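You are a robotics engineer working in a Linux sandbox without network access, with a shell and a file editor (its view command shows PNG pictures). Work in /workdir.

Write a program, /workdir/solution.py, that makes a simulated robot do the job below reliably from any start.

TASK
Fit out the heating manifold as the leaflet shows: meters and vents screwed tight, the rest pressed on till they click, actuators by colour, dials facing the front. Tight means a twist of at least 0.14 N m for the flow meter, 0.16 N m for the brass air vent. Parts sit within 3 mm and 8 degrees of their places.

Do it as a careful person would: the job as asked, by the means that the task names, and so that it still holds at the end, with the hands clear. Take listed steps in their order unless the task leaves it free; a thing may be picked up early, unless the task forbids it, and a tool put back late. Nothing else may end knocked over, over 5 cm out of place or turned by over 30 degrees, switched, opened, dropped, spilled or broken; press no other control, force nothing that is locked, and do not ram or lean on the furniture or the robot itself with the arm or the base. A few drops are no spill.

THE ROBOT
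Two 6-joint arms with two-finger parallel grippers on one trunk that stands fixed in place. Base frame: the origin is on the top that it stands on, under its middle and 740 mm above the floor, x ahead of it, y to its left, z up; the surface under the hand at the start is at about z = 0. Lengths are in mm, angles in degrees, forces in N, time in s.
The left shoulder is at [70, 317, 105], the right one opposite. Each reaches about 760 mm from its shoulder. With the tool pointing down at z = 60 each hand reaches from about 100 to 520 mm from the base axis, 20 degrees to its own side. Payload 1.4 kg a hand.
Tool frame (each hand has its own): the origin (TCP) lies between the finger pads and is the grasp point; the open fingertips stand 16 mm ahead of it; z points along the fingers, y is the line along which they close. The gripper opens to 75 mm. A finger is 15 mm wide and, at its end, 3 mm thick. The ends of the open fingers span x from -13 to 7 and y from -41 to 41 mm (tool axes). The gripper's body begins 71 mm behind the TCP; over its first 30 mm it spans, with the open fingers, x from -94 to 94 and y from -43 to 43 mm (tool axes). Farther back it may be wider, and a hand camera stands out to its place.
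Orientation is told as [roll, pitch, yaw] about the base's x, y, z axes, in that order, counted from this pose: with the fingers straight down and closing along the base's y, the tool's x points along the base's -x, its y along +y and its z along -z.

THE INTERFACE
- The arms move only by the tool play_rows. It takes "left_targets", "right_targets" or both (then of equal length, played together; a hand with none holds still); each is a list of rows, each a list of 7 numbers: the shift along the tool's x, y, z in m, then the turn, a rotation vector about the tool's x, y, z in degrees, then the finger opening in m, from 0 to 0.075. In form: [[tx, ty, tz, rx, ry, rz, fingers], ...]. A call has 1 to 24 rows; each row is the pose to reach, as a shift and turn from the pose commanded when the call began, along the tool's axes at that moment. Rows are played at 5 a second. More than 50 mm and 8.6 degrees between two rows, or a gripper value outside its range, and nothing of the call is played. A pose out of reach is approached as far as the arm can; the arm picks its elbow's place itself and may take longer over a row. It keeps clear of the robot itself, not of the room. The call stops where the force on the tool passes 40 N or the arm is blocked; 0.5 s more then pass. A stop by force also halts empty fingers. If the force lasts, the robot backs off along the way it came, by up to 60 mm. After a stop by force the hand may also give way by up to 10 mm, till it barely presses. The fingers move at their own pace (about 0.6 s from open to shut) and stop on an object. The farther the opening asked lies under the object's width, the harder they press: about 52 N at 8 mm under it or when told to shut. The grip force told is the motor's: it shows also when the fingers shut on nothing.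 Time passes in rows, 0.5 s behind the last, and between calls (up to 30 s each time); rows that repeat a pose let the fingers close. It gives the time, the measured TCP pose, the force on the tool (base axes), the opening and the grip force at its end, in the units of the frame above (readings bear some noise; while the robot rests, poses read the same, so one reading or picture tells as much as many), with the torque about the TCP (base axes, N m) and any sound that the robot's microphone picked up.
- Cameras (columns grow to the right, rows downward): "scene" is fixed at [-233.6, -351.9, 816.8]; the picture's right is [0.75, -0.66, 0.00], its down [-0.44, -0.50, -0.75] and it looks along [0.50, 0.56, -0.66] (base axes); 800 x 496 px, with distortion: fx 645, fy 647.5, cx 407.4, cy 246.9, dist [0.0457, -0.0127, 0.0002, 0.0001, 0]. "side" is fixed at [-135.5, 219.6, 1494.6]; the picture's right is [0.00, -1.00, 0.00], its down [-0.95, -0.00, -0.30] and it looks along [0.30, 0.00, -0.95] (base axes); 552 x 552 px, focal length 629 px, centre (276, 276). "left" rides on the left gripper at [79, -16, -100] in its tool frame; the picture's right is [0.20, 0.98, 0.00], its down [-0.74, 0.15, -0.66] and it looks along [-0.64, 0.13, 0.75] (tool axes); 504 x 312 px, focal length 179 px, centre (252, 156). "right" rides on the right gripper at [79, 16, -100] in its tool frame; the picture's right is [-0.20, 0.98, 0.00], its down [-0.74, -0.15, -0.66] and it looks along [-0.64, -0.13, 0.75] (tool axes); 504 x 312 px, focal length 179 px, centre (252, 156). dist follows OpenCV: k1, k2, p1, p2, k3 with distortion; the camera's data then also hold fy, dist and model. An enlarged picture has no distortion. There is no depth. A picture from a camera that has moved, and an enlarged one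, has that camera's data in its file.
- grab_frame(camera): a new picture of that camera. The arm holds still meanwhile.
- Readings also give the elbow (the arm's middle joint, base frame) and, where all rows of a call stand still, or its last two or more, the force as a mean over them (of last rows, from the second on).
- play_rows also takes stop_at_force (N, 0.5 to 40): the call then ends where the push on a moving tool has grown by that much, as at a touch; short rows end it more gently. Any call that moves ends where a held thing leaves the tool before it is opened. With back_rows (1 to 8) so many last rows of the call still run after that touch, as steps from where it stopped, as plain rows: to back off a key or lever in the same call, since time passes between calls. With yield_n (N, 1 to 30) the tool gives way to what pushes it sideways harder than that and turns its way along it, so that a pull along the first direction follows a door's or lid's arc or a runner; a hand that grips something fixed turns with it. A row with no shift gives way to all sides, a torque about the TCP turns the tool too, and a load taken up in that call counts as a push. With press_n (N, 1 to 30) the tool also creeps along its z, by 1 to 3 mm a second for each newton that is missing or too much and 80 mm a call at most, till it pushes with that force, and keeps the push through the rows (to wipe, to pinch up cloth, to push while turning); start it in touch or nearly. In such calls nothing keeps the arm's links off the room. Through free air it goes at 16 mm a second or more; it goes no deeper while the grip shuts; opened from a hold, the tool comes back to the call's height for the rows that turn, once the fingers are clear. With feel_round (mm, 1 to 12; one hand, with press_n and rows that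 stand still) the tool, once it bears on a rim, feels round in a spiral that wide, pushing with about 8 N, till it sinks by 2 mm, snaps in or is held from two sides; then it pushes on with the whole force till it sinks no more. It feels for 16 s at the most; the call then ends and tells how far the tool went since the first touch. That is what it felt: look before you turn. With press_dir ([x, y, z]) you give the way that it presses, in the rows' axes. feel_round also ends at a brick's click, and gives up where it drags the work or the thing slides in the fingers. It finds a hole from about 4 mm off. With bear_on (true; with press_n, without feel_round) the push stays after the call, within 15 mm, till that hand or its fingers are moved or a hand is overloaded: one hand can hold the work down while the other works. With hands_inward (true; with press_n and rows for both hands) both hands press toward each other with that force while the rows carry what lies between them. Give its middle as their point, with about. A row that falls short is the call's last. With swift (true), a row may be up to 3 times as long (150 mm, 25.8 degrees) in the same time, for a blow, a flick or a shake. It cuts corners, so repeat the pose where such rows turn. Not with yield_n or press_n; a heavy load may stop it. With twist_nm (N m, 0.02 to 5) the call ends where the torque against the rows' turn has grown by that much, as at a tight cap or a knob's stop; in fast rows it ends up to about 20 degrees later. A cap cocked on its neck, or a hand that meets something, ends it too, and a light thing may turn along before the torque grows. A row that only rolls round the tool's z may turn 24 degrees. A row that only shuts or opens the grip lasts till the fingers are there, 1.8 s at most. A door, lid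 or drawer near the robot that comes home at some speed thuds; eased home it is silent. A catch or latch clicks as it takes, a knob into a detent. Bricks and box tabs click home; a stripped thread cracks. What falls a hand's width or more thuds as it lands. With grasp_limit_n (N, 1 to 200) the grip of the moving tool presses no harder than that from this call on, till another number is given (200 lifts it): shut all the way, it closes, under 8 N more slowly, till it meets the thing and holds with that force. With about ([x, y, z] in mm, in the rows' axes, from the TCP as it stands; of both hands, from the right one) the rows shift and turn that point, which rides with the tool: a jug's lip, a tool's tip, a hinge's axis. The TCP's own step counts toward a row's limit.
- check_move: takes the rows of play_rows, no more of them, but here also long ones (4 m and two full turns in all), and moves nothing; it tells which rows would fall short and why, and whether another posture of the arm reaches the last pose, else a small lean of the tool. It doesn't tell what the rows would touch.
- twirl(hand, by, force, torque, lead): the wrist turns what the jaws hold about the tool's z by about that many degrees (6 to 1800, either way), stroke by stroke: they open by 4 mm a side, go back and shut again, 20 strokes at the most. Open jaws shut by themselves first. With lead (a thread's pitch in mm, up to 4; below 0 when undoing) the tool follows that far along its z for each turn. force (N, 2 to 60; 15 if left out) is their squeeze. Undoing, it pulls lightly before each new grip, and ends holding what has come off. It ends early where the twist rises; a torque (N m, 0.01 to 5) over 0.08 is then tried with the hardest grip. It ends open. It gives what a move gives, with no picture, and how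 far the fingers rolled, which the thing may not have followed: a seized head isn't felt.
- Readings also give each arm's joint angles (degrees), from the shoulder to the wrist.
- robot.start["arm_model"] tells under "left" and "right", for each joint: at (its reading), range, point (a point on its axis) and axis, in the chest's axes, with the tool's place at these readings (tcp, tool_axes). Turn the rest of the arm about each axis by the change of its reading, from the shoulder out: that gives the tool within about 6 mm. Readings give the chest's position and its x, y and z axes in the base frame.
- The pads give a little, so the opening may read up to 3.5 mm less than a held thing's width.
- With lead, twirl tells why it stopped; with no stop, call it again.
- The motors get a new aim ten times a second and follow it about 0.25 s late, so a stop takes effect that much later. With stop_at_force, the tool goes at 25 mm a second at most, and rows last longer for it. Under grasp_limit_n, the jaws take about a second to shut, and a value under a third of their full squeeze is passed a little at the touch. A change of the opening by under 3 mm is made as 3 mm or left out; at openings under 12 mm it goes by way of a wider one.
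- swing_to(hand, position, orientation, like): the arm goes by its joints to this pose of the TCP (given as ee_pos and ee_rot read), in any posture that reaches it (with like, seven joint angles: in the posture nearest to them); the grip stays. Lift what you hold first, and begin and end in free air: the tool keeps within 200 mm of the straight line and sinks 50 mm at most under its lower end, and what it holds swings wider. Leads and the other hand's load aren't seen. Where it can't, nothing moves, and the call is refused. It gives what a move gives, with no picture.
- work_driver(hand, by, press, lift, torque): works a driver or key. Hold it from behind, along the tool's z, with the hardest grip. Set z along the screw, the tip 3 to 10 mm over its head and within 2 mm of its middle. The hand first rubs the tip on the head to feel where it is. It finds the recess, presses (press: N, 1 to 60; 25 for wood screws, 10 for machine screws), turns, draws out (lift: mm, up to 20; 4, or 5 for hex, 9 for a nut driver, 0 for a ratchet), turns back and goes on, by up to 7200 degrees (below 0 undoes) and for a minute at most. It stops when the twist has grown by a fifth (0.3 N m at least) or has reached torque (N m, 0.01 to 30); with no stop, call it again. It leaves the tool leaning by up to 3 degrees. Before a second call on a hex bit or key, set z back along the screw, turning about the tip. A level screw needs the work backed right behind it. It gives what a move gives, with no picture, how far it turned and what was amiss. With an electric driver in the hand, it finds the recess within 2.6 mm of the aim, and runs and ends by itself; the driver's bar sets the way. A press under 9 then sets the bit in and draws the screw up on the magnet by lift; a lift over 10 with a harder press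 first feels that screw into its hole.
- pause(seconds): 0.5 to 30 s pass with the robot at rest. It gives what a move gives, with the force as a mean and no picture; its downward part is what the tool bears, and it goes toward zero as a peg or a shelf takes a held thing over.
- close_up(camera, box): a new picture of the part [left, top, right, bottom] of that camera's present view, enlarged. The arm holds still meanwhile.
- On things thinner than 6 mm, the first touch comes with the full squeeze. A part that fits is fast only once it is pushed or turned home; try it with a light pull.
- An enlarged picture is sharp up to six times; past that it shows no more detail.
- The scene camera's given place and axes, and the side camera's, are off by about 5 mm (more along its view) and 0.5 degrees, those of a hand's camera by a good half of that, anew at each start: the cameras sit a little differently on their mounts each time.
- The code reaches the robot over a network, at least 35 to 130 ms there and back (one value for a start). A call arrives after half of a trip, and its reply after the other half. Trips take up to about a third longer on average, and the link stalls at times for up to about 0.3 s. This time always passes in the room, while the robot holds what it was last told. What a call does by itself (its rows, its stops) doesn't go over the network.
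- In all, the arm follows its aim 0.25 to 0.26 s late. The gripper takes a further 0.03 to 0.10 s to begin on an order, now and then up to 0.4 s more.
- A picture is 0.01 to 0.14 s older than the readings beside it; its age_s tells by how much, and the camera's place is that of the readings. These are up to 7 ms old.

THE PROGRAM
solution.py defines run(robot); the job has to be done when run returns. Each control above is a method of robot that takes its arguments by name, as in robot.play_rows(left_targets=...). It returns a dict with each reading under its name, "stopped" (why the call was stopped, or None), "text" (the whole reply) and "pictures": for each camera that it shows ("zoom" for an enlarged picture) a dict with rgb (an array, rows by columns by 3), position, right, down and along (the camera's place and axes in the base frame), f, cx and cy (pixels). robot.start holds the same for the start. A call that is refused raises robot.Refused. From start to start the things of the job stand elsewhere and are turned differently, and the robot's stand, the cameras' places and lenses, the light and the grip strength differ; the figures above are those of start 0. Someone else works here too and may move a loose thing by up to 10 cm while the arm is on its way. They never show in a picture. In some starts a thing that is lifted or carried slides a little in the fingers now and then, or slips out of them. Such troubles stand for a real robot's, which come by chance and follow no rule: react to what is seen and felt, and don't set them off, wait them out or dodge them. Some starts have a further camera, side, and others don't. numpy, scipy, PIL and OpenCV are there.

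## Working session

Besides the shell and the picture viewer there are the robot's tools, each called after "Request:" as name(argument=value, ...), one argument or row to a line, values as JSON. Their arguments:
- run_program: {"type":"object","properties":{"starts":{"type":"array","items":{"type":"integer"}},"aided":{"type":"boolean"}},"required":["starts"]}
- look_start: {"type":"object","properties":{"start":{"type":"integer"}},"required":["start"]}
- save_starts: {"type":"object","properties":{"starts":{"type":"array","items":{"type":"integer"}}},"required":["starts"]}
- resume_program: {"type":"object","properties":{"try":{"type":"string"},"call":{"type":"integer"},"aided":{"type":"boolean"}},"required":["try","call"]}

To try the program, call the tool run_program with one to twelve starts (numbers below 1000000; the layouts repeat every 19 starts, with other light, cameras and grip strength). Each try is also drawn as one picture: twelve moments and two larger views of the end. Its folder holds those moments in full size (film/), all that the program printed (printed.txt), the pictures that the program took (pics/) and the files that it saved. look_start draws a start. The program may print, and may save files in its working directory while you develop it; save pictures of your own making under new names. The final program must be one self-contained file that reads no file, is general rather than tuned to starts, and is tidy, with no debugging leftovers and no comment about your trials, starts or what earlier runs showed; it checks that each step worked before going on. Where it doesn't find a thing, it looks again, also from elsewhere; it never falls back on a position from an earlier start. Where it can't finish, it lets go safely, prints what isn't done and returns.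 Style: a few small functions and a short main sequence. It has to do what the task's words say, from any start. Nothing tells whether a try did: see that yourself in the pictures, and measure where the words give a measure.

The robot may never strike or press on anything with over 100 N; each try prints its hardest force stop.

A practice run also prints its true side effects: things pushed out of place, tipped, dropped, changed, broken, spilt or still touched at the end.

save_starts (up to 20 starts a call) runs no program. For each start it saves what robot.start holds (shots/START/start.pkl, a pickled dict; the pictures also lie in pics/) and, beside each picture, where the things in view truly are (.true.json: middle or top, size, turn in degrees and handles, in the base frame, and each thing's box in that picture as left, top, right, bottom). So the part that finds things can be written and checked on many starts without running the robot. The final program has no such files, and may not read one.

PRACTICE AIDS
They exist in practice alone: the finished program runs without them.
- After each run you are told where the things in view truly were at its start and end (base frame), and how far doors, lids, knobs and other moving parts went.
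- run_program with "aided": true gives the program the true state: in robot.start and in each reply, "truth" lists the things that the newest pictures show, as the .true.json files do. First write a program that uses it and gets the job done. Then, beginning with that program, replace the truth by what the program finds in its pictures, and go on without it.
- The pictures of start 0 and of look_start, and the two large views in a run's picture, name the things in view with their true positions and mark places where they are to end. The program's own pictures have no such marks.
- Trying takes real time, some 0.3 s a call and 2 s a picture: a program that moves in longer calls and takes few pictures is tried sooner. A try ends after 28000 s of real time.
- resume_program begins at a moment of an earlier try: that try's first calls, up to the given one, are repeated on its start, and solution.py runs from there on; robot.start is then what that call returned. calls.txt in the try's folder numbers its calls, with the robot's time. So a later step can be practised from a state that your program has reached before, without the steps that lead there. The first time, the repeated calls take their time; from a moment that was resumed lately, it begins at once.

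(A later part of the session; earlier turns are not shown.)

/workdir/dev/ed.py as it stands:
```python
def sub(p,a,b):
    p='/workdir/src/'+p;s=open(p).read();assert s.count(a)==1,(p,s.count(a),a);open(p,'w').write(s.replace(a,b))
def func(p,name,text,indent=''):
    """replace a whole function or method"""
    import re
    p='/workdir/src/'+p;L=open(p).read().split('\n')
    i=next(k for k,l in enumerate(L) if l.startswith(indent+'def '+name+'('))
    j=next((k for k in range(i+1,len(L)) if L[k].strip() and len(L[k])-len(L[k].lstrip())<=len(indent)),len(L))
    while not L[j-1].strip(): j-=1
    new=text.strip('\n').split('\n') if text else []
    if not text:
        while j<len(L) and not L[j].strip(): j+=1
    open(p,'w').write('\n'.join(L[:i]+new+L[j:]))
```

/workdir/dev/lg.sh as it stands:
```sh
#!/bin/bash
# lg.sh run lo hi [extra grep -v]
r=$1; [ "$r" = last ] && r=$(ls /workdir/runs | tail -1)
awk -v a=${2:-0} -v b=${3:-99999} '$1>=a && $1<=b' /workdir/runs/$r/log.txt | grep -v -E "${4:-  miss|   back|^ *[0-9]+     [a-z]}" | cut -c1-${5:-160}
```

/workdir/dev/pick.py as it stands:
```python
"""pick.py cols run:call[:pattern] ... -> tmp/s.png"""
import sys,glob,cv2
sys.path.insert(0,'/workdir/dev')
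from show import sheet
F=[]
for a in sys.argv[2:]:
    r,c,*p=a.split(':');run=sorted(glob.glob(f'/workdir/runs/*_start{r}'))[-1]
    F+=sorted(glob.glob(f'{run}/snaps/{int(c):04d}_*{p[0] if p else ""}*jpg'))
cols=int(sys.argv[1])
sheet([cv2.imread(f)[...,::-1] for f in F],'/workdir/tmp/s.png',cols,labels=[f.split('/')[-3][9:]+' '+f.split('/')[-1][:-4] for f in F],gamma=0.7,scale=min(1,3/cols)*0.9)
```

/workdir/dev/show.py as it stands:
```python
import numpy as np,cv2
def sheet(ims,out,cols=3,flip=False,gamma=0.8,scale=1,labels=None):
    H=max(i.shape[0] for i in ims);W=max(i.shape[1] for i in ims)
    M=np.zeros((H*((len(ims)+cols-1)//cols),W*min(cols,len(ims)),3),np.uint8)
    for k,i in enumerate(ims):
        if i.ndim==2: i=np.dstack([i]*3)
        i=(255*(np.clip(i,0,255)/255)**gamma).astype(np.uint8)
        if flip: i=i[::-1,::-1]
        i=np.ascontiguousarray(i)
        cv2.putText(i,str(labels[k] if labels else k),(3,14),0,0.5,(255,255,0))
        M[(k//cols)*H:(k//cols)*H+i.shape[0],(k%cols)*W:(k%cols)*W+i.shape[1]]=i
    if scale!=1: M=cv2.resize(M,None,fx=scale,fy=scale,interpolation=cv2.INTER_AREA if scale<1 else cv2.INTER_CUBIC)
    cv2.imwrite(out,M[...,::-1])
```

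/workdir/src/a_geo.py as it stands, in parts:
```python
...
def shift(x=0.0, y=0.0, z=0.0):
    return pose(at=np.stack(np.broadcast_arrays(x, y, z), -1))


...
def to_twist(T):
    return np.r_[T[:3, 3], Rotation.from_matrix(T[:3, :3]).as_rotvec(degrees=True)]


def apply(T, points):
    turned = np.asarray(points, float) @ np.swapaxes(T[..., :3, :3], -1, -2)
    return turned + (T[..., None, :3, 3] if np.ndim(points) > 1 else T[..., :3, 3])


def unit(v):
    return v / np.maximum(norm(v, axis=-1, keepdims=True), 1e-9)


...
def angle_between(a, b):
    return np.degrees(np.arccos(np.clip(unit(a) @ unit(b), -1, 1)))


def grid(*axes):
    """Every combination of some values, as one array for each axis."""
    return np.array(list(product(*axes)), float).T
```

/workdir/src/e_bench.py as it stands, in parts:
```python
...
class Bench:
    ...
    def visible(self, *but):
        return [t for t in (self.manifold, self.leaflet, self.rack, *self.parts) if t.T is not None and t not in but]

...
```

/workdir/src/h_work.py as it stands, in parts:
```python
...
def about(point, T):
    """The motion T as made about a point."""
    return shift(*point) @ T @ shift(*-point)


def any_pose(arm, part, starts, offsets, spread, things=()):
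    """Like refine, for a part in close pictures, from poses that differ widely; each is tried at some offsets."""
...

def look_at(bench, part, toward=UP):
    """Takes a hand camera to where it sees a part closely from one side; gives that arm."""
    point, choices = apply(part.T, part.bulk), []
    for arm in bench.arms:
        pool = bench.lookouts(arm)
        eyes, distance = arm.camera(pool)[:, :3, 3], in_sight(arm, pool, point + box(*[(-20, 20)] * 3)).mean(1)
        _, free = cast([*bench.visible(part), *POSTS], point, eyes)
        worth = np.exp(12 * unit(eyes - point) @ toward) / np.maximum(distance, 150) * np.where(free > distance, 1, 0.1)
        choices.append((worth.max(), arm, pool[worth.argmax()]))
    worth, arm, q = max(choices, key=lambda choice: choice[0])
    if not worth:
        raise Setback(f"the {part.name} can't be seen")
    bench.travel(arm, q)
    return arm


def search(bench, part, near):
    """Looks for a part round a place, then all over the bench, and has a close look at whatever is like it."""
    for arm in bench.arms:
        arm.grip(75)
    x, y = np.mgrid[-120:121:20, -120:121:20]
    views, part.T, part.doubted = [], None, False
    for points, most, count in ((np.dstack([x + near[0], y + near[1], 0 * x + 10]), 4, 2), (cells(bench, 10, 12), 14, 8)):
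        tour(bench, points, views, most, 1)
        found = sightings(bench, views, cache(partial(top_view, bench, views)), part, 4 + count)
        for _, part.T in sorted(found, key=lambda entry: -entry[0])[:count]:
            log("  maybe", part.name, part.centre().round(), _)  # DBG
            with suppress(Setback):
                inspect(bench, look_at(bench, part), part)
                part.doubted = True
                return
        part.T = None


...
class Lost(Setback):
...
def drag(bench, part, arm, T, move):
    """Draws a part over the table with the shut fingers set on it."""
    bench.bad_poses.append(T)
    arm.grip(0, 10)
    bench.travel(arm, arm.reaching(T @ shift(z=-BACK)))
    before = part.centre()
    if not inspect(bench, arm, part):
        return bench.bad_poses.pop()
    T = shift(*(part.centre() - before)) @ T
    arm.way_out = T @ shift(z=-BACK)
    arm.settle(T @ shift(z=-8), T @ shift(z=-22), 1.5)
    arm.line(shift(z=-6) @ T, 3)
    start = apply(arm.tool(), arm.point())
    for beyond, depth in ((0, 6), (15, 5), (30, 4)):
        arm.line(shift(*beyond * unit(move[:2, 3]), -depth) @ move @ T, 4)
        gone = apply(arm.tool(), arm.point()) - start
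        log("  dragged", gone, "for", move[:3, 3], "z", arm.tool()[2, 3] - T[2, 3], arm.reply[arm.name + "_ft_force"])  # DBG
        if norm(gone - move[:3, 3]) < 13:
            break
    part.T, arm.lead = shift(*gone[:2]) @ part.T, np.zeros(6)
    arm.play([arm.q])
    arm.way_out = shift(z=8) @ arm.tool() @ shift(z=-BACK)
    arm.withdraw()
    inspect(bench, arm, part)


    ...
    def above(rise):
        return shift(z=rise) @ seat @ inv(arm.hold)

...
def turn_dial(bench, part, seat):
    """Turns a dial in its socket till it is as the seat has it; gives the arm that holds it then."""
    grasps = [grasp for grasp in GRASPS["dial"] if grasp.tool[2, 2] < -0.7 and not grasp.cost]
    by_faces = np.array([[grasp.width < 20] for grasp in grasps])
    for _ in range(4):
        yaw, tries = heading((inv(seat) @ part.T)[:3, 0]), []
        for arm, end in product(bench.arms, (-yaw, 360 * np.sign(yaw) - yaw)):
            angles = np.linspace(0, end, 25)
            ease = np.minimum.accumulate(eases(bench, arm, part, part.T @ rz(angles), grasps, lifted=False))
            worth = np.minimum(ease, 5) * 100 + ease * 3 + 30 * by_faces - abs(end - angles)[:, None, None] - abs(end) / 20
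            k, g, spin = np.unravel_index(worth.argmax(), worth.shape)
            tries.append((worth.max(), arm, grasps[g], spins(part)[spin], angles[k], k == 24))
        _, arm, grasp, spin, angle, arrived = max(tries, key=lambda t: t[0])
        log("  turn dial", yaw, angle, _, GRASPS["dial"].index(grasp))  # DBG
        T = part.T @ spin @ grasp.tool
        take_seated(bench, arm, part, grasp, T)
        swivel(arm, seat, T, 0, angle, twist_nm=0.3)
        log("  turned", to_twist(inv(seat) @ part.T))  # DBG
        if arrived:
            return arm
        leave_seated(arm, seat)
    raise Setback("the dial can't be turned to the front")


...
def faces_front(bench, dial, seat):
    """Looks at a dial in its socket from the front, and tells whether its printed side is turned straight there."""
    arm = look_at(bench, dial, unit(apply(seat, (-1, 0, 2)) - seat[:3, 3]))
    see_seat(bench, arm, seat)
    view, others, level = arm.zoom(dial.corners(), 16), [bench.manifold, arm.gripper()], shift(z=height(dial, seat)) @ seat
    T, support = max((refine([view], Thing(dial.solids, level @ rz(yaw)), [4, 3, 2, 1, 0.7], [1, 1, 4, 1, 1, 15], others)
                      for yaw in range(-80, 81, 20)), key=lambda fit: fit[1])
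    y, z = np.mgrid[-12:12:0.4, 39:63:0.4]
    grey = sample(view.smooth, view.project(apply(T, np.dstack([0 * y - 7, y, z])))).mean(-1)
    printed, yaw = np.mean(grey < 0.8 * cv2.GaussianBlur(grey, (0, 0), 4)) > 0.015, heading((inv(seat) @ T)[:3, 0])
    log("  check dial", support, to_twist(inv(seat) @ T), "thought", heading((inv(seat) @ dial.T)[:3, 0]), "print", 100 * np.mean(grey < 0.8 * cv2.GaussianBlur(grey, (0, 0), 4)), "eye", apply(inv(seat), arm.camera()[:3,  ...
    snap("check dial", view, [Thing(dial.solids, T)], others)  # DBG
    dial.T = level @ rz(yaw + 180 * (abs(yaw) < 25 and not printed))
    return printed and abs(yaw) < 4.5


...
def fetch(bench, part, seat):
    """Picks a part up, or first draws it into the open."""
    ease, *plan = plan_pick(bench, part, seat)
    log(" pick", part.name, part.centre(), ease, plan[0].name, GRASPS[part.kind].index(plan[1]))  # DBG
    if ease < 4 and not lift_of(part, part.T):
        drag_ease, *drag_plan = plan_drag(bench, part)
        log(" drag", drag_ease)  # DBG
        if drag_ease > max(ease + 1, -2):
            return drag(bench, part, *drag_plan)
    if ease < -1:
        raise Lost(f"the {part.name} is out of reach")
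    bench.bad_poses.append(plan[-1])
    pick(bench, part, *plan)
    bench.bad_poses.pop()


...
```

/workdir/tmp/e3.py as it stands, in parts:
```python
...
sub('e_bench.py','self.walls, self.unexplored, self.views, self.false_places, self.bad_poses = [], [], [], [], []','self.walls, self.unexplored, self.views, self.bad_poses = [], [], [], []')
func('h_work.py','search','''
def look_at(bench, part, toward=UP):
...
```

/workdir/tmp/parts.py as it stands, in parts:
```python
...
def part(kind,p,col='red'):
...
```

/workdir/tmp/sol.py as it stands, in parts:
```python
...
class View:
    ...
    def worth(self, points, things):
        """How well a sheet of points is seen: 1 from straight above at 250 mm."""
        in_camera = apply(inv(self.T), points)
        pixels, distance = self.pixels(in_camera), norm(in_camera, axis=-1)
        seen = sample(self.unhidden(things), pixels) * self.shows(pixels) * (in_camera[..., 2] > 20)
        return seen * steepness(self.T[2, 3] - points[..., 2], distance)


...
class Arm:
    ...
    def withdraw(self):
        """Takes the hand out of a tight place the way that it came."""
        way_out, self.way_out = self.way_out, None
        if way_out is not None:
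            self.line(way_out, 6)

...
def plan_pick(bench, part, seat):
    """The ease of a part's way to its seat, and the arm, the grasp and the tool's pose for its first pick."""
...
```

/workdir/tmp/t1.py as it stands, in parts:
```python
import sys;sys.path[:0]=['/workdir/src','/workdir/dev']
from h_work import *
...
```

Request:
run_program(
  starts=[65,60,58,61,51,52],
)

```text
start 65: the program ran to its end; ended at 3330 s after 2027 calls; force stops 0; side effects: none; picture: runs/052_start65/film.png
truly, at the start (base frame, mm): flow meter middle [127.0, -4.0, 53.0], turned -61.0 degrees; flow meter middle [160.0, -62.0, 53.0], turned -61.0 degrees; flow meter middle [192.0, -119.0, 53.0], turned -61.0 degrees; flow meter middle [183.0, 27.0, 53.0], turned -61.0 degrees; red locking collar middle [420.0, 640.0, 11.0], turned 53.0 degrees; red locking collar middle [181.0, 363.0, 11.0], turned -170.0 degrees; red locking collar middle [154.0, 627.0, 11.0], turned 26.0 degrees; red locking collar middle [497.0, 663.0, 11.0], turned 173.0 degrees; brass air vent middle [215.0, -30.0, 52.0], turned -61.0 degrees; brass air vent middle [248.0, -88.0, 52.0], turned -61.0 degrees; green actuator middle [469.0, 400.0, 26.0], turned -74.0 degrees; yellow actuator middle [435.0, 766.0, 21.0], turned 76.0 degrees; purple actuator middle [464.0, 552.0, 21.0], turned 90.0 degrees; orange actuator middle [370.0, 566.0, 26.0], turned -89.0 degrees; red valve handle middle [270.0, 578.0, 9.0], turned 73.0 degrees; blue valve handle middle [575.0, 318.0, 9.0], turned -116.0 degrees
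truly, at the end (base frame, mm): flow meter middle [285.0, 210.0, 121.0], turned 78.0 degrees; flow meter middle [285.0, 260.0, 121.0], turned 49.0 degrees; flow meter middle [285.0, 160.0, 121.0], turned 2.0 degrees; flow meter middle [285.0, 310.0, 121.0], turned 92.0 degrees; red locking collar middle [285.0, 210.0, 95.0], turned -8.0 degrees; red locking collar middle [285.0, 260.0, 95.0], turned -168.0 degrees; red locking collar middle [285.0, 310.0, 95.0], turned 129.0 degrees; red locking collar middle [285.0, 160.0, 95.0], turned 36.0 degrees; brass air vent middle [285.0, 94.0, 120.0], turned 11.0 degrees; green actuator middle [375.0, 310.0, 156.0], turned -136.0 degrees; yellow actuator middle [375.0, 260.0, 156.0], turned -83.0 degrees; purple actuator middle [375.0, 210.0, 156.0], turned 73.0 degrees; orange actuator middle [375.0, 160.0, 156.0], turned -166.0 degrees; red valve handle middle [285.0, 432.0, 104.0], turned 89.0 degrees; blue valve handle middle [375.0, 432.0, 144.0], turned 89.0 degrees; dial thermometer middle [465.0, -30.0, 7.0], turned -80.0 degrees
steps 17 ['16 FAILED'] calls 2027 cpu 135 ['909 the yellow actuator is out of reach', '1050 stopped in row 21 (left hand): the held thing', '1324 the dial is not where it was', '1455 the dial does not go on', '1542 the dial does not go on', "1619 the dial can't be turned to the front", "1675 the dial can't be turned to the front", "1733 the dial can't be turned to the front", "1791 the dial can't be turned to the front", "1851 the dial can't be turned to the front", "1911 the dial can't be turned to the front", "1967 the dial can't be turned to the front", "2025 the dial can't be turned to the front"]

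start 60: the program ran to its end; ended at 2952 s after 1681 calls; force stops 0; side effects: none; picture: runs/052_start60/film.png
truly, at the start (base frame, mm): flow meter middle [265.0, -436.0, 53.0], turned -100.0 degrees; flow meter middle [254.0, -501.0, 53.0], turned -100.0 degrees; flow meter middle [243.0, -566.0, 53.0], turned -100.0 degrees; flow meter middle [328.0, -446.0, 53.0], turned -100.0 degrees; red locking collar middle [190.0, 170.0, 11.0], turned -164.0 degrees; red locking collar middle [430.0, 252.0, 11.0], turned -125.0 degrees; red locking collar middle [251.0, 337.0, 11.0], turned 164.0 degrees; red locking collar middle [181.0, -12.0, 11.0], turned 35.0 degrees; brass air vent middle [317.0, -512.0, 52.0], turned -100.0 degrees; brass air vent middle [306.0, -577.0, 52.0], turned -100.0 degrees; green actuator middle [271.0, 113.0, 26.0], turned -61.0 degrees; yellow actuator middle [323.0, 283.0, 21.0], turned -17.0 degrees; purple actuator middle [478.0, 60.0, 26.0], turned -101.0 degrees; orange actuator middle [508.0, 201.0, 26.0], turned -52.0 degrees; red valve handle middle [156.0, 352.0, 9.0], turned 105.0 degrees; blue valve handle middle [545.0, -119.0, 9.0], turned 20.0 degrees
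truly, at the end (base frame, mm): flow meter middle [285.0, -90.0, 121.0], turned 4.0 degrees; flow meter middle [285.0, -140.0, 121.0], turned -57.0 degrees; flow meter middle [285.0, -240.0, 121.0], turned -57.0 degrees; flow meter middle [285.0, -190.0, 121.0], turned -57.0 degrees; red locking collar middle [285.0, -140.0, 95.0], turned -46.0 degrees; red locking collar middle [285.0, -190.0, 95.0], turned 173.0 degrees; red locking collar middle [285.0, -90.0, 95.0], turned -162.0 degrees; red locking collar middle [285.0, -240.0, 95.0], turned -126.0 degrees; brass air vent middle [285.0, -306.0, 120.0], turned -98.0 degrees; brass air vent middle [375.0, -306.0, 160.0], turned -41.0 degrees; green actuator middle [375.0, -90.0, 156.0], turned -108.0 degrees; yellow actuator middle [375.0, -140.0, 156.0], turned 144.0 degrees; purple actuator middle [375.0, -190.0, 156.0], turned -101.0 degrees; orange actuator middle [375.0, -240.0, 156.0], turned -9.0 degrees; red valve handle middle [285.0, 32.0, 104.0], turned 90.0 degrees; blue valve handle middle [375.0, 32.0, 144.0], turned 88.0 degrees
steps 18 [] calls 1681 cpu 139 ['989 the manifold is not seen well', '997 the manifold is not seen well', '1005 the manifold is not seen well', '1276 the red handle has turned in the fingers']

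start 58: the program ran to its end; ended at 3213 s after 1684 calls; force stops 2, the hardest at 40 N; side effects: none; picture: runs/052_start58/film.png
truly, at the start (base frame, mm): flow meter middle [313.0, 130.0, 53.0], turned -107.0 degrees; flow meter middle [294.0, 67.0, 53.0], turned -107.0 degrees; flow meter middle [274.0, 4.0, 53.0], turned -107.0 degrees; flow meter middle [374.0, 111.0, 53.0], turned -107.0 degrees; red locking collar middle [296.0, 691.0, 11.0], turned -148.0 degrees; red locking collar middle [125.0, 426.0, 11.0], turned 54.0 degrees; red locking collar middle [226.0, 485.0, 11.0], turned -59.0 degrees; red locking collar middle [186.0, 767.0, 11.0], turned -169.0 degrees; brass air vent middle [355.0, 48.0, 52.0], turned -107.0 degrees; brass air vent middle [336.0, -15.0, 52.0], turned -107.0 degrees; green actuator middle [322.0, 517.0, 26.0], turned -56.0 degrees; yellow actuator middle [384.0, 804.0, 21.0], turned -3.0 degrees; purple actuator middle [445.0, 557.0, 21.0], turned 51.0 degrees; orange actuator middle [448.0, 659.0, 26.0], turned -78.0 degrees; red valve handle middle [536.0, 404.0, 9.0], turned -78.0 degrees; blue valve handle middle [87.0, 620.0, 9.0], turned -126.0 degrees
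truly, at the end (base frame, mm): flow meter middle [285.0, 260.0, 121.0], turned -9.0 degrees; flow meter middle [285.0, 360.0, 121.0], turned -87.0 degrees; flow meter middle [285.0, 410.0, 121.0], turned -29.0 degrees; flow meter middle [285.0, 310.0, 121.0], turned -24.0 degrees; red locking collar middle [285.0, 410.0, 95.0], turned 136.0 degrees; red locking collar middle [285.0, 260.0, 95.0], turned -36.0 degrees; red locking collar middle [285.0, 310.0, 95.0], turned 169.0 degrees; red locking collar middle [285.0, 360.0, 95.0], turned 115.0 degrees; brass air vent middle [375.0, 194.0, 160.0], turned -76.0 degrees; brass air vent middle [285.0, 194.0, 120.0], turned -54.0 degrees; green actuator middle [375.0, 410.0, 156.0], turned -86.0 degrees; yellow actuator middle [375.0, 360.0, 156.0], turned -135.0 degrees; purple actuator middle [375.0, 310.0, 156.0], turned 59.0 degrees; orange actuator middle [375.0, 260.0, 156.0], turned 131.0 degrees; red valve handle middle [285.0, 532.0, 104.0], turned 90.0 degrees; blue valve handle middle [375.0, 532.0, 144.0], turned 90.0 degrees
steps 18 [] calls 1684 cpu 162 ['862 the green actuator is not where it was', '890 the fingers are held up', '894 stopped in row 5 (left hand): the held thing l', '1299 the red handle is not where it was', '1342 stopped in row 8 (left hand): the force on th', '1379 the red handle is not where it was']

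start 61: the program ran to its end; ended at 2836 s after 1581 calls; force stops 0; side effects: none; picture: runs/052_start61/film.png
truly, at the start (base frame, mm): flow meter middle [271.0, -240.0, 53.0], turned -96.0 degrees; flow meter middle [264.0, -305.0, 53.0], turned -96.0 degrees; flow meter middle [257.0, -371.0, 53.0], turned -96.0 degrees; flow meter middle [334.0, -246.0, 53.0], turned -96.0 degrees; red locking collar middle [103.0, 119.0, 11.0], turned -7.0 degrees; red locking collar middle [122.0, 372.0, 11.0], turned 120.0 degrees; red locking collar middle [446.0, 363.0, 11.0], turned 126.0 degrees; red locking collar middle [676.0, 324.0, 11.0], turned 119.0 degrees; brass air vent middle [328.0, -312.0, 52.0], turned -96.0 degrees; brass air vent middle [321.0, -377.0, 52.0], turned -96.0 degrees; green actuator middle [353.0, 279.0, 26.0], turned -112.0 degrees; yellow actuator middle [374.0, 435.0, 21.0], turned -69.0 degrees; purple actuator middle [464.0, 293.0, 21.0], turned -12.0 degrees; orange actuator middle [338.0, 365.0, 26.0], turned -88.0 degrees; red valve handle middle [484.0, 67.0, 9.0], turned -25.0 degrees; blue valve handle middle [454.0, 230.0, 9.0], turned 3.0 degrees
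truly, at the end (base frame, mm): flow meter middle [285.0, -40.0, 121.0], turned -146.0 degrees; flow meter middle [285.0, -90.0, 121.0], turned -121.0 degrees; flow meter middle [285.0, 10.0, 121.0], turned -10.0 degrees; flow meter middle [285.0, 60.0, 121.0], turned -16.0 degrees; red locking collar middle [285.0, 10.0, 95.0], turned 38.0 degrees; red locking collar middle [285.0, -90.0, 95.0], turned -1.0 degrees; red locking collar middle [285.0, 60.0, 95.0], turned -84.0 degrees; red locking collar middle [285.0, -40.0, 95.0], turned -152.0 degrees; brass air vent middle [285.0, -156.0, 120.0], turned -133.0 degrees; brass air vent middle [375.0, -156.0, 160.0], turned -103.0 degrees; green actuator middle [375.0, 60.0, 156.0], turned -95.0 degrees; yellow actuator middle [375.0, 10.0, 156.0], turned 98.0 degrees; purple actuator middle [375.0, -40.0, 156.0], turned 108.0 degrees; orange actuator middle [375.0, -90.0, 156.0], turned -100.0 degrees; red valve handle middle [285.0, 182.0, 104.0], turned 90.0 degrees; dial thermometer middle [285.0, 122.0, 122.0], turned -87.0 degrees
steps 18 [] calls 1581 cpu 113 ['578 the collar is not where it was']

start 51: the program ran to its end; ended at 2849 s after 1595 calls; force stops 0; side effects: none; picture: runs/052_start51/film.png
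truly, at the start (base frame, mm): flow meter middle [170.0, 64.0, 53.0], turned -101.0 degrees; flow meter middle [158.0, -1.0, 53.0], turned -101.0 degrees; flow meter middle [146.0, -66.0, 53.0], turned -101.0 degrees; flow meter middle [233.0, 52.0, 53.0], turned -101.0 degrees; red locking collar middle [157.0, 426.0, 11.0], turned 108.0 degrees; red locking collar middle [410.0, 439.0, 11.0], turned 133.0 degrees; red locking collar middle [145.0, 605.0, 11.0], turned -96.0 degrees; red locking collar middle [155.0, 362.0, 11.0], turned 150.0 degrees; brass air vent middle [221.0, -13.0, 52.0], turned -101.0 degrees; brass air vent middle [209.0, -78.0, 52.0], turned -101.0 degrees; green actuator middle [362.0, 516.0, 26.0], turned -59.0 degrees; yellow actuator middle [407.0, 741.0, 21.0], turned -114.0 degrees; purple actuator middle [510.0, 522.0, 21.0], turned -42.0 degrees; orange actuator middle [382.0, 647.0, 26.0], turned -99.0 degrees; red valve handle middle [294.0, 631.0, 9.0], turned 2.0 degrees; blue valve handle middle [471.0, 641.0, 9.0], turned -145.0 degrees
truly, at the end (base frame, mm): flow meter middle [285.0, 310.0, 121.0], turned 36.0 degrees; flow meter middle [285.0, 260.0, 121.0], turned -1.0 degrees; flow meter middle [285.0, 210.0, 121.0], turned -15.0 degrees; flow meter middle [285.0, 160.0, 121.0], turned -118.0 degrees; red locking collar middle [285.0, 310.0, 95.0], turned 121.0 degrees; red locking collar middle [285.0, 160.0, 95.0], turned -165.0 degrees; red locking collar middle [285.0, 260.0, 95.0], turned -110.0 degrees; red locking collar middle [285.0, 210.0, 95.0], turned -21.0 degrees; brass air vent middle [285.0, 94.0, 120.0], turned -7.0 degrees; brass air vent middle [375.0, 94.0, 160.0], turned -6.0 degrees;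 green actuator middle [375.0, 310.0, 156.0], turned 43.0 degrees; yellow actuator middle [375.0, 260.0, 156.0], turned -132.0 degrees; purple actuator middle [375.0, 210.0, 156.0], turned 130.0 degrees; orange actuator middle [375.0, 160.0, 156.0], turned 155.0 degrees; red valve handle middle [285.0, 432.0, 104.0], turned 89.0 degrees; blue valve handle middle [375.0, 432.0, 144.0], turned 89.0 degrees
steps 18 [] calls 1595 cpu 121 ['604 a pose is out of reach']

start 52: the program ran to its end; ended at 2862 s after 1553 calls; force stops 0; side effects: none; picture: runs/052_start52/film.png
truly, at the start (base frame, mm): flow meter middle [324.0, -413.0, 53.0], turned -93.0 degrees; flow meter middle [321.0, -479.0, 53.0], turned -93.0 degrees; flow meter middle [317.0, -545.0, 53.0], turned -93.0 degrees; flow meter middle [388.0, -416.0, 53.0], turned -93.0 degrees; red locking collar middle [242.0, 394.0, 11.0], turned 169.0 degrees; red locking collar middle [21.0, 100.0, 11.0], turned -2.0 degrees; red locking collar middle [248.0, -124.0, 11.0], turned -103.0 degrees; red locking collar middle [332.0, 48.0, 11.0], turned -51.0 degrees; brass air vent middle [385.0, -482.0, 52.0], turned -93.0 degrees; brass air vent middle [381.0, -548.0, 52.0], turned -93.0 degrees; green actuator middle [282.0, 154.0, 26.0], turned -95.0 degrees; yellow actuator middle [441.0, 294.0, 21.0], turned 116.0 degrees; purple actuator middle [581.0, 33.0, 26.0], turned -125.0 degrees; orange actuator middle [428.0, 98.0, 21.0], turned 41.0 degrees; red valve handle middle [512.0, 31.0, 9.0], turned -114.0 degrees; blue valve handle middle [220.0, 279.0, 9.0], turned -114.0 degrees
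truly, at the end (base frame, mm): flow meter middle [285.0, -90.0, 121.0], turned 51.0 degrees; flow meter middle [285.0, -190.0, 121.0], turned 4.0 degrees; flow meter middle [285.0, -140.0, 121.0], turned 15.0 degrees; flow meter middle [285.0, -240.0, 121.0], turned -27.0 degrees; red locking collar middle [285.0, -90.0, 95.0], turned 5.0 degrees; red locking collar middle [285.0, -140.0, 95.0], turned -29.0 degrees; red locking collar middle [285.0, -190.0, 95.0], turned 162.0 degrees; red locking collar middle [285.0, -240.0, 95.0], turned -77.0 degrees; brass air vent middle [285.0, -306.0, 120.0], turned 5.0 degrees; brass air vent middle [375.0, -306.0, 160.0], turned 4.0 degrees; green actuator middle [375.0, -90.0, 156.0], turned -127.0 degrees; yellow actuator middle [375.0, -140.0, 156.0], turned 89.0 degrees; purple actuator middle [375.0, -190.0, 156.0], turned -80.0 degrees; orange actuator middle [375.0, -240.0, 156.0], turned -79.0 degrees; red valve handle middle [285.0, 32.0, 104.0], turned 89.0 degrees; blue valve handle middle [375.0, 32.0, 144.0], turned 91.0 degrees
steps 18 [] calls 1553 cpu 115 ['957 stopped in row 8 (left hand): the held thing l', '1140 stopped in row 4 (left hand): the held thing ']
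```

```bash
cd /workdir; dev/lg.sh 052_start65 1310 1680 "  miss|   back|^ *[0-9]+     [a-z]|   at |  seat " 150 | head -110
```

```text
1313   grip 17.30 for 18 55.50
1314    push 10 [-1.2 -0.5  1.6] [0.1, 0.1, 14.1]
1315   ! play_rows heard: snap
1315    push 17 [-1.3 -0.2 -0.2] [-0.6, -0.7, 22.1]
1318 == dial
1318  pick dial [398.4 750.4  35. ] 10.42 left 13
1322   inspect dial -0.40 -0.58 [-6.3  0.4  0.2] [-0.  0. -5.]
1324   inspect dial -0.46 -0.84 [ 16.1 -27.7   1.3] [   0.     0.  -169.6]
1324 !! SETBACK the dial is not where it was
1339   maybe dial [143. 678.   7.] 35.56
1342   inspect dial -0.40 -0.97 [0.  0.5 0. ] [-0.  -0.  -8.6]
1344   inspect dial -0.50 -0.96 [0.5 0.4 0.1] [-0.  0. -1.]
1344   maybe dial [196.  78.  35.] 29.98
1349   inspect dial -0.30 -0.30 [-10.9  -0.3  -0.1] [ 0.  -0.  17.1]
1351   inspect dial 0.05 0.32 [ 1.   2.3 -1.6] [ 0.  -0.1 93.9]
1351  pick dial [196.6  80.1  33.8] 11.20 left 9
1358   inspect dial 0.11 0.58 [-2.3  0.5 -0.2] [-0.1  0.   1.3]
1364   grip 38.40 for 40 54.70
1367   held 0.51 [-0.3  1.1 -0.2 -0.1  0.1  0. ] of 0.51 0.51 0.51 0.00
1367  deliver 11.67 [362.3 370.6 124.7]
1375   held 0.59 [ 0.2  0.1 -0.2  0.1  0.2 -0. ] of 0.59 0.59 0.59 0.00
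1382   lowered [-0.4  0.3 21. ] tilt 1.17 [-0.9, 1.3, 6.0]
1383    push 0 [-0.  -0.4 21.3] [-1.7, -0.3, 3.1]
1384    push 4 [-0.6  0.2 20.6] [-1.7, 0.5, 6.1]
1385    push 7 [-1.1  1.2 20. ] [-2.6, 0.0, 8.8]
1386   rests [ 0.2 -0.9 21.3]
1393   held 0.63 [ 2.3 -1.  -2.9 -0.  -1.6  0.1] of 0.58 0.58 0.63 -4.00
1402   lowered [ 2.  -1.8 24.4] tilt 1.21 [-2.2, -0.1, 6.6]
1403    push 0 [ 1.7 -1.3 24.6] [-0.3, -1.1, 2.3]
1404    push 4 [ 1.  -0.6 23.7] [-2.5, -1.7, 4.1]
1405    push 7 [ 1.  -0.5 23.2] [-0.1, 0.0, 10.5]
1406   rests [ 1.8 -0.8 24.7]
1413   held 0.64 [-1.5  0.4  2.   0.6  1.  -0.2] of 0.61 0.64 0.64 0.00
1418   lowered [-1.   1.1 21.8] tilt 1.33 [-1.5, -0.4, 3.8]
1419    push 0 [-0.9  0.8 21.9] [-2.4, -1.0, 2.4]
1420    push 4 [-1.1  1.  21.1] [-1.5, 0.1, 7.8]
1421    push 7 [-1.8  2.2 20.4] [-1.2, 0.8, 10.1]
1422   rests [-0.4  0.2 21.9]
1429   held 0.55 [ 0.1  0.2 -0.1 -0.  -0.2 -0. ] of 0.55 0.55 0.55 0.00
1434   lowered [ 2.6 -1.6 22.3] tilt 1.09 [-2.1, 1.3, 5.6]
1435    push 0 [ 2.2 -0.3 22.5] [-1.9, -0.4, 1.2]
1436    push 4 [ 1.8  0.4 21.4] [-0.3, 0.7, 5.4]
1437    push 7 [ 1.3  0.1 20.9] [-1.8, 0.6, 9.7]
1438   rests [ 2.4 -0.  22.4]
1445   held 0.59 [ 0.8 -0.3 -1.  -0.  -0.5  0.1] of 0.56 0.59 0.59 0.00
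1450   lowered [-1.8  1.1 23.4] tilt 1.06 [-1.0, 0.9, 6.2]
1451    push 0 [-1.5 -0.3 23.4] [-2.6, 0.0, 2.4]
1452    push 4 [-1.8  0.2 23.1] [-1.7, 1.5, 6.9]
1453    push 7 [-2.4  1.2 21.9] [-1.6, 1.5, 10.8]
1454   rests [-0.9 -0.8 23.7]
1455 !! SETBACK the dial does not go on
1457   held 0.57 [-1.6  0.3  2.   0.2  0.7 -0. ] of 0.55 0.57 0.57 0.00
1457  deliver 7.99 [362.3 370.6 124.7]
1464   held 0.59 [ 0.1  0.3 -0.1  0.2 -0.   0.2] of 0.59 0.57 0.57 0.00
1471   lowered [ 0.8 -0.6 21. ] tilt 1.46 [-3.1, -0.3, 3.0]
1472    push 0 [ 0.8 -0.7 21.2] [-1.5, 1.1, 3.0]
1473    push 4 [ 0.3  0.3 20.2] [-2.6, -1.1, 6.6]
1474    push 7 [-0.2  0.5 19.7] [-0.9, 1.5, 10.0]
1475   rests [ 0.9 -0.9 21.3]
1482   held 0.56 [ 0.9 -0.3 -1.2  0.1 -0.6 -0. ] of 0.53 0.56 0.56 0.00
1489   lowered [ 1.2 -1.  22.5] tilt 1.21 [-3.2, 0.0, 3.8]
1490    push 0 [ 1.2 -1.1 22.6] [-0.5, -0.5, 1.8]
1491    push 4 [ 0.9 -1.4 21.8] [1.4, 0.4, 7.1]
1492    push 7 [ 0.8 -0.6 21.2] [-0.6, -0.2, 10.0]
1493   rests [ 2.1 -2.6 22.9]
1500   held 0.58 [-0.1 -0.1  0.2  0.4 -0.1  0.1] of 0.58 0.58 0.58 0.00
1505   lowered [-0.5  0.6 21.8] tilt 1.33 [-2.7, -1.0, 4.1]
1506    push 0 [-0.2 -0.3 22.1] [-0.9, 1.3, 3.8]
1507    push 4 [-0.7  0.6 21.2] [-0.8, 0.6, 6.9]
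1508    push 7 [-0.9  0.7 20.5] [-1.6, 1.0, 11.0]
1509   rests [ 0.2 -0.4 22.1]
1516   held 0.59 [ 0.1  0.  -0.2 -0.1 -0.4 -0.1] of 0.59 0.59 0.56 -4.00
1521   lowered [ 3.2 -0.8 22.3] tilt 1.38 [-2.1, 0.0, 4.0]
1522    push 0 [ 3.1 -0.2 22.5] [-0.5, 0.0, 1.3]
1523    push 4 [ 2.2  0.8 22. ] [-0.7, 0.3, 5.8]
1524    push 7 [ 1.6  0.3 21.1] [-0.2, 1.0, 8.7]
1525   rests [ 3.1 -0.9 22.7]
1532   held 0.56 [-0.   0.1  0.1  0.1  0.  -0.2] of 0.56 0.56 0.56 0.00
1537   lowered [-1.9  0.9 22.5] tilt 1.41 [-1.7, 0.6, 3.3]
1538    push 0 [-1.5 -0.1 22.6] [-2.1, 0.3, 2.8]
1539    push 4 [-2.2  0.7 21.5] [-0.2, 1.1, 6.9]
1540    push 7 [-2.2  0.8 20.9] [-2.5, 0.7, 9.6]
1541   rests [-1.1 -0.5 22.5]
1542 !! SETBACK the dial does not go on
1544   held 0.59 [-1.6  0.1  2.   0.3  0.6  0. ] of 0.56 0.59 0.59 0.00
1544  deliver 7.30 [362.3 370.6 124.7]
1552   held 0.62 [-0.1 -0.3  0.2  0.2  0.1  0.1] of 0.62 0.62 0.62 0.00
1555   lowered [-1.   0.3 19.3] tilt 0.55 [-0.6, -1.0, 5.4]
1556    push 0 [-0.9  0.4 19.4] [-0.6, -1.4, 4.4]
1557    push 4 [-1.1 -0.7 18.7] [0.0, -0.9, 8.2]
1558    push 7 [-1.4 -0.2 17.6] [-0.2, -1.4, 10.0]
1559   rests [-1.3  1.9 19.3]
1561   turn dial -105.02 91.90 541.24 5
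1571   grip 13.10 for 14 54.90
1572   turned [  0.5  -3.    8.4  -0.3  -1.5 -13.1]
1574   turn dial -13.14 0.55 546.83 5
1586   grip 13.10 for 14 55.50
1587   turned [  0.7   0.1  11.4   0.3  -0.  -13.1]
1589   turn dial -13.12 0.55 546.39 5
1601   grip 13.10 for 14 54.60
1602   turned [ -0.4   0.5   9.1   0.1  -0.  -12.8]
1604   turn dial -12.84 0.00 546.04 5
1616   grip 13.30 for 14 55.00
1617   turned [ -1.3  -0.1   7.1   0.    0.5 -12.9]
1619 !! SETBACK the dial can't be turned to the front
1619   turn dial -12.90 0.00 546.57 5
1629   grip 13.10 for 14 54.90
1630   turned [ -1.1  -0.2   9.5   0.1   0.3 -12.8]
1632   turn dial -12.82 0.00 545.90 5
1644   grip 13.10 for 14 54.70
```

```bash
cd /workdir; for r in runs/052_*; do echo $r; grep -E "check dial|turn dial" $r/log.txt | head -8 | cut -c1-140; done
```

```text
runs/052_start51
1452   turn dial 164.10 -129.91 515.37 5
1468   turn dial 34.87 -34.87 529.83 12
1491   check dial 0.64 [ 1.3 -0.4 -0.7  0.2 -0.3  0.4] thought 0.36 print 8.81 eye [-70. -25. 193.]
1557   turn dial 165.02 -137.51 522.35 5
1571   turn dial 27.84 -27.84 559.50 0
1592   check dial 0.47 [ 0.9 -0.2  0.7  0.1 -0.   1. ] thought 0.57 print 11.81 eye [-86.   9. 158.]
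runs/052_start52
1438   turn dial 178.36 105.96 475.88 6
1452   turn dial -75.96 75.96 557.11 5
1481   check dial 0.57 [ 0.7  0.4  2.1  0.  -0.6  0. ] thought -0.88 print 10.31 eye [-110.    5.  191.]
1515   turn dial 179.11 -119.40 485.28 5
1530   turn dial 60.14 -60.14 560.19 5
1551   check dial 0.45 [ 0.6  0.3 -0.8 -0.1 -0.3  3.9] thought 1.02 print 5.44 eye [-92.  10. 206.]
runs/052_start58
1539   turn dial 179.52 -127.16 484.26 5
1552   turn dial 52.47 -52.47 529.49 13
1577   check dial 0.49 [ 0.8 -0.3  0.9  0.1 -0.2  0.2] thought 0.11 print 8.56 eye [-98.   3. 195.]
1642   turn dial 165.10 -116.94 500.38 5
1658   turn dial 48.36 -48.36 546.05 0
1682   check dial 0.55 [ 0.7  0.2  1.3 -0.   0.2  1.2] thought 1.04 print 11.44 eye [-95. -11. 155.]
runs/052_start60
1453   turn dial 166.24 -96.98 483.01 6
1469   turn dial 69.68 -69.68 559.24 6
1495   check dial 0.49 [ 0.6 -0.5  1.4  0.1 -0.2 -3.1] thought 0.40 print 5.69 eye [-92.   3. 197.]
1641   turn dial 150.52 -87.80 489.91 5
1657   turn dial 63.00 -63.00 560.05 5
1679   check dial 0.44 [ 1.  -0.8  0.6  0.1 -0.2 -3.6] thought 0.59 print 11.11 eye [-112.   -2.  190.]
runs/052_start61
1426   turn dial 165.06 -61.90 450.21 6
1442   turn dial 103.19 -103.19 555.91 6
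1463   check dial 0.53 [ 0.8 -0.2  0.5  0.1 -0.3  1.4] thought 1.30 print 12.25 eye [-78. -12. 170.]
1542   turn dial -165.46 117.20 503.22 5
1556   turn dial -48.35 48.35 560.42 5
1578   check dial 0.41 [-0.3 -0.3  2.2  0.2  0.1  1. ] thought -1.45 print 11.61 eye [-78.   8. 178.]
runs/052_start65
1561   turn dial -105.02 91.90 541.24 5
1574   turn dial -13.14 0.55 546.83 5
1589   turn dial -13.12 0.55 546.39 5
1604   turn dial -12.84 0.00 546.04 5
1619   turn dial -12.90 0.00 546.57 5
1632   turn dial -12.82 0.00 545.90 5
1647   turn dial -12.73 0.00 546.06 5
1662   turn dial -12.53 0.00 546.00 5
```

```bash
cd /workdir; python dev/pick.py 3 65:1358 65:1367 65:1375 65:1413 65:1552 65:1585 65:1600 65:1351; ls runs/052_start65/snaps | sed -n '/^15[5-9]/p' | tr '\n' ' '
```

```text
1550_seat.jpg 1552_held_dial.jpg 1565_seat.jpg 1578_seat.jpg 1593_seat.jpg 
```

View /workdir/tmp/s.png

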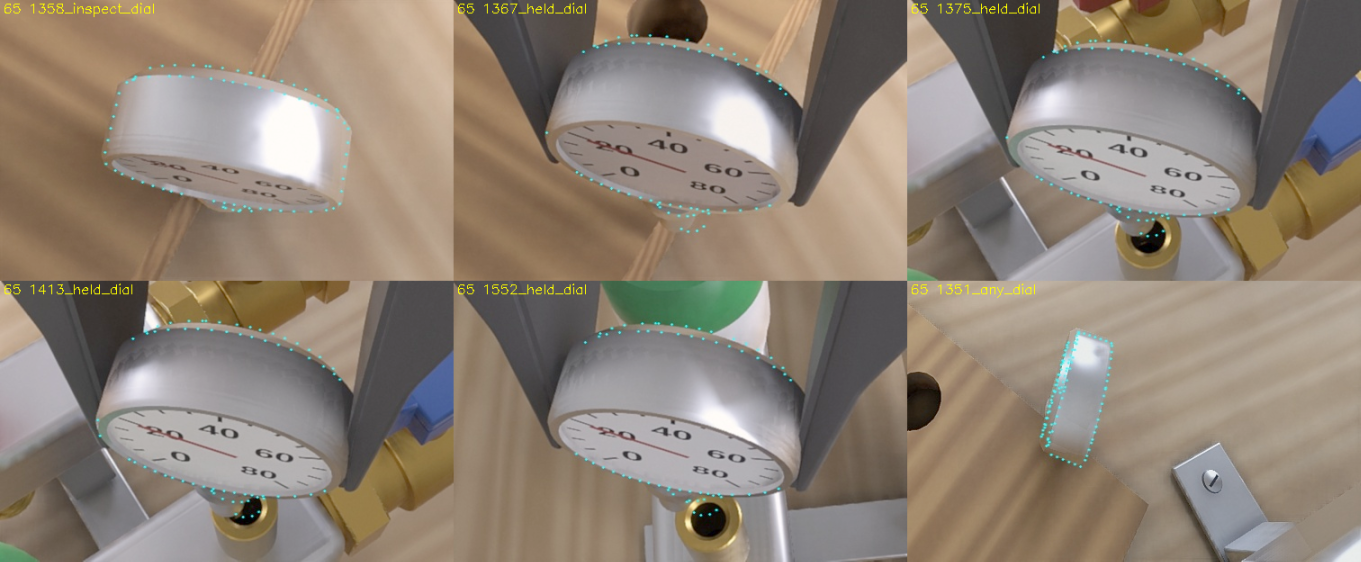

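```bash
cd /workdir; cat > tmp/e1.py <<'EOF'
import sys;sys.path[:0]=['/workdir/dev']
from ed import *
sub('h_work.py','''def look_at(bench, part, toward=UP):
    """Takes a hand camera to where it sees a part closely from one side; gives that arm."""''','''def look_at(bench, part, sides=(UP,)):
    """Takes a hand camera to where it sees a part closely from one of some sides; gives that arm."""''')
sub('h_work.py','np.exp(12 * unit(eyes - point) @ toward)','np.exp(12 * (unit(eyes - point) @ unit(np.array(sides)).T).max(1))')
sub('h_work.py','unit(apply(seat, (-1, 0, 2)) - seat[:3, 3]))','[2 * UP - seat[:3, 0]])')
sub('h_work.py','''def search(bench, part, near):''','''def see_stem(bench, dial):
    """Looks from the side at a dial that leans on something, as it hides its stem from above."""
    arm = look_at(bench, dial, [0.8 * UP + side * dial.T[:3, 0] for side in (1, -1)])
    roll, pitch = grid(range(-30, 31, 3), (-8, 0, 8))
    starts = dial.T @ about(dial.bulk, rx(roll) @ ry(pitch))
    T, support = any_pose(arm, dial, starts, shift(*grid(*[range(-9, 10, 3)] * 2)), [4, 4, 3, 8, 8, 8], bench.visible(dial))
    log("  stem", support, to_twist(shift(*-dial.bulk) @ inv(dial.T) @ T @ shift(*dial.bulk)), "lean", angle_between(T[:3, 2], UP))  # DBG
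    if support > 0.45:
        dial.T = T


def search(bench, part, near):''')
sub('h_work.py','''    ease, *plan = plan_pick(bench, part, seat)
''','''    if part.kind == "dial" and part.T[2, 2] > 0.7:
        see_stem(bench, part)
    ease, *plan = plan_pick(bench, part, seat)
''')
sub('h_work.py','''    for _ in range(4):
        yaw, tries = heading''','''    for attempt in range(4):
        yaw, tries = heading''')
sub('h_work.py','''            k, g, spin = np.unravel_index(worth.argmax(), worth.shape)
            tries.append((worth.max(), arm, grasps[g]''','''            worth[-1] += 40 + 100 * attempt
            k, g, spin = np.unravel_index(worth.argmax(), worth.shape)
            tries.append((worth.max(), arm, grasps[g]''')
sub('h_work.py','''            return bench.bad_poses.pop()
        arm.withdraw()''','''            return bench.bad_poses.clear()
        arm.withdraw()''')
EOF
python tmp/e1.py; ls runs/052_start65/states | sed -n '/^13/p' | tr '\n' ' '; grep -E "^(1351|1350|1352) " runs/052_start65/calls.txt;  cat > dev/cfg.py <<'EOF'
import glob
steps=range(18);halt=True
states=glob.glob('/workdir/runs/052_start65/states/*.pkl')
EOF
```

```text
1300_red_handle.pkl 1318_dial.pkl 1351_dial.pkl 1365_dial.pkl 1350 2497.0 s grab_frame
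1351 2498.3 s close_up
1352 2501.1 s play_rows
```

```bash
cd /workdir; dev/lg.sh 052_start60 975 1030 "  miss|   back|^ *[0-9]+     [a-z]|   at " 150; echo; dev/lg.sh 052_start51 585 612 "   back|^ *[0-9]+     [a-z]|   at " 150;  python dev/pick.py 3 60:989 60:997 60:1005
```

```text
 980   grip 40.60 for 42 56.40
 983   held 0.86 [ 0.2  0.1  2.3  0.4  1.6 -0.3] of 0.86 0.85 0.85 0.00
 983  deliver 10.81 [ 373.1 -143.4  128.8]
 989   seat 0.16 [-2.1  0.4  0.8]
 989 !! SETBACK the manifold is not seen well
 992   held 0.54 [ 0.1 -0.1  0.1  0.1  0.2 -0.1] of 0.54 0.54 0.49 4.00
 992  deliver 10.51 [ 373.1 -143.4  128.8]
 997   seat 0.13 [-2.5  0.2  1.1]
 997 !! SETBACK the manifold is not seen well
1000   held 0.56 [ 0.1  0.  -0.2  0.   0.  -0.1] of 0.56 0.48 0.57 4.00
1000  deliver 7.47 [ 373.1 -143.4  128.8]
1005   seat 0.23 [-0.7 -0.8  3.3]
1005 !! SETBACK the manifold is not seen well
1008   held 0.55 [-0.3 -0.1  0.4  0.   0.1  0. ] of 0.55 0.55 0.55 0.00
1008  deliver 9.85 [157.5  53.5   0. ]
1011   held 0.47 [ 0.9 -0.  -1.5 -0.1 -0.4  0.1] of 0.45 0.47 0.34 4.00
1016   down [-1.6  0.5 -1.1  0.3  0.4 -0.1]
1018  pick yellow actuator [158.7  54.6  26. ] 11.40 right 3
1023   inspect yellow actuator 0.57 0.49 [-1.8 -3.8  0.4] [ 0.1  0.  -1.7]

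 585    push 0 [ 0.1 -0.3 14.3] [1.2, 0.3, 0.7]
 586    push 0 [-0.3  0.3  8.7] [1.1, -0.1, 0.3]
 587    push 0 [-0.1 -0.4  3. ] [1.4, -0.8, 1.6]
 588    push 0 [-0.3 -0.3  1.3] [2.3, 0.4, 4.3]
 589    push 4 [-0.2  0.5  0.3] [0.3, -0.9, 8.8]
 590    push 7 [-0.3  0.9 -0.4] [0.1, 0.4, 12.3]
 591   rests [-0.2 -1.4  1.2]
 592    push 10 [-0.1  0.5 -0.6] [0.0, 0.4, 13.8]
 593   ! play_rows heard: snap
 593    push 17 [-0.7  1.1 -2.3] [-0.9, -2.1, 21.3]
 596 == collar
 596  pick collar [160.5 361.5  11. ] 7.05 left 0
 597    route 150 -0.47 12.82
 601   inspect collar 0.40 0.61 [-2.4 -0.2 -1. ] [-0.  -0.1  1.4]
 603   ! play_rows left hand out of reach, approached as far as the arm can: row 2 (row 2: the arm would meet the robot's body; short by 5.0 mm and 0.
 604 !! SETBACK a pose is out of reach
 605  pick collar [158.  361.3  10. ] 6.37 left 25
 606    route 55 -1.57 14.09
 610   inspect collar 0.38 0.65 [ 1.4 -1.5  0.2] [0.1 0.  1.2]
 612    miss [ 0.4 -1.3 -2.6]
```

View /workdir/tmp/s.png

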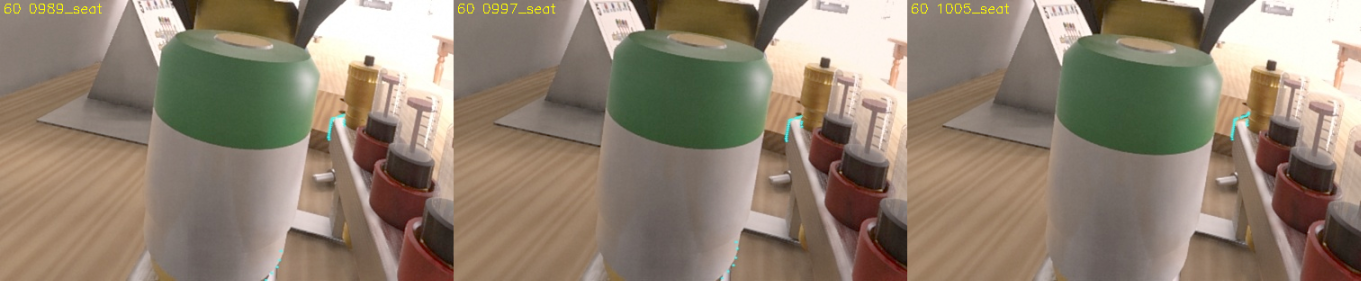

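Request:
resume_program(
  try="052_start65",
  call=1351,
)

```text
start 65: the program ran to its end; ended at 2746 s after 152 calls; force stops 0; side effects: none; picture: runs/053_start65/film.png
truly, at the start (base frame, mm): flow meter middle [127.0, -4.0, 53.0], turned -61.0 degrees; flow meter middle [160.0, -62.0, 53.0], turned -61.0 degrees; flow meter middle [192.0, -119.0, 53.0], turned -61.0 degrees; flow meter middle [183.0, 27.0, 53.0], turned -61.0 degrees; red locking collar middle [420.0, 640.0, 11.0], turned 53.0 degrees; red locking collar middle [181.0, 363.0, 11.0], turned -170.0 degrees; red locking collar middle [154.0, 627.0, 11.0], turned 26.0 degrees; red locking collar middle [497.0, 663.0, 11.0], turned 173.0 degrees; brass air vent middle [215.0, -30.0, 52.0], turned -61.0 degrees; brass air vent middle [248.0, -88.0, 52.0], turned -61.0 degrees; green actuator middle [469.0, 400.0, 26.0], turned -74.0 degrees; yellow actuator middle [435.0, 766.0, 21.0], turned 76.0 degrees; purple actuator middle [464.0, 552.0, 21.0], turned 90.0 degrees; orange actuator middle [370.0, 566.0, 26.0], turned -89.0 degrees; red valve handle middle [270.0, 578.0, 9.0], turned 73.0 degrees; blue valve handle middle [575.0, 318.0, 9.0], turned -116.0 degrees
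truly, at the end (base frame, mm): flow meter middle [285.0, 210.0, 121.0], turned 78.0 degrees; flow meter middle [285.0, 260.0, 121.0], turned 49.0 degrees; flow meter middle [285.0, 160.0, 121.0], turned 2.0 degrees; flow meter middle [285.0, 310.0, 121.0], turned 92.0 degrees; red locking collar middle [285.0, 210.0, 95.0], turned -8.0 degrees; red locking collar middle [285.0, 260.0, 95.0], turned -168.0 degrees; red locking collar middle [285.0, 310.0, 95.0], turned 129.0 degrees; red locking collar middle [285.0, 160.0, 95.0], turned 36.0 degrees; brass air vent middle [285.0, 94.0, 120.0], turned 11.0 degrees; green actuator middle [375.0, 310.0, 156.0], turned -136.0 degrees; yellow actuator middle [375.0, 260.0, 156.0], turned -83.0 degrees; purple actuator middle [375.0, 210.0, 156.0], turned 73.0 degrees; orange actuator middle [375.0, 160.0, 156.0], turned -166.0 degrees; red valve handle middle [285.0, 432.0, 104.0], turned 89.0 degrees; blue valve handle middle [375.0, 432.0, 144.0], turned 89.0 degrees; dial thermometer middle [285.0, 372.0, 122.0], turned -89.0 degrees
steps 2 [] calls 1503 cpu 13 []
```

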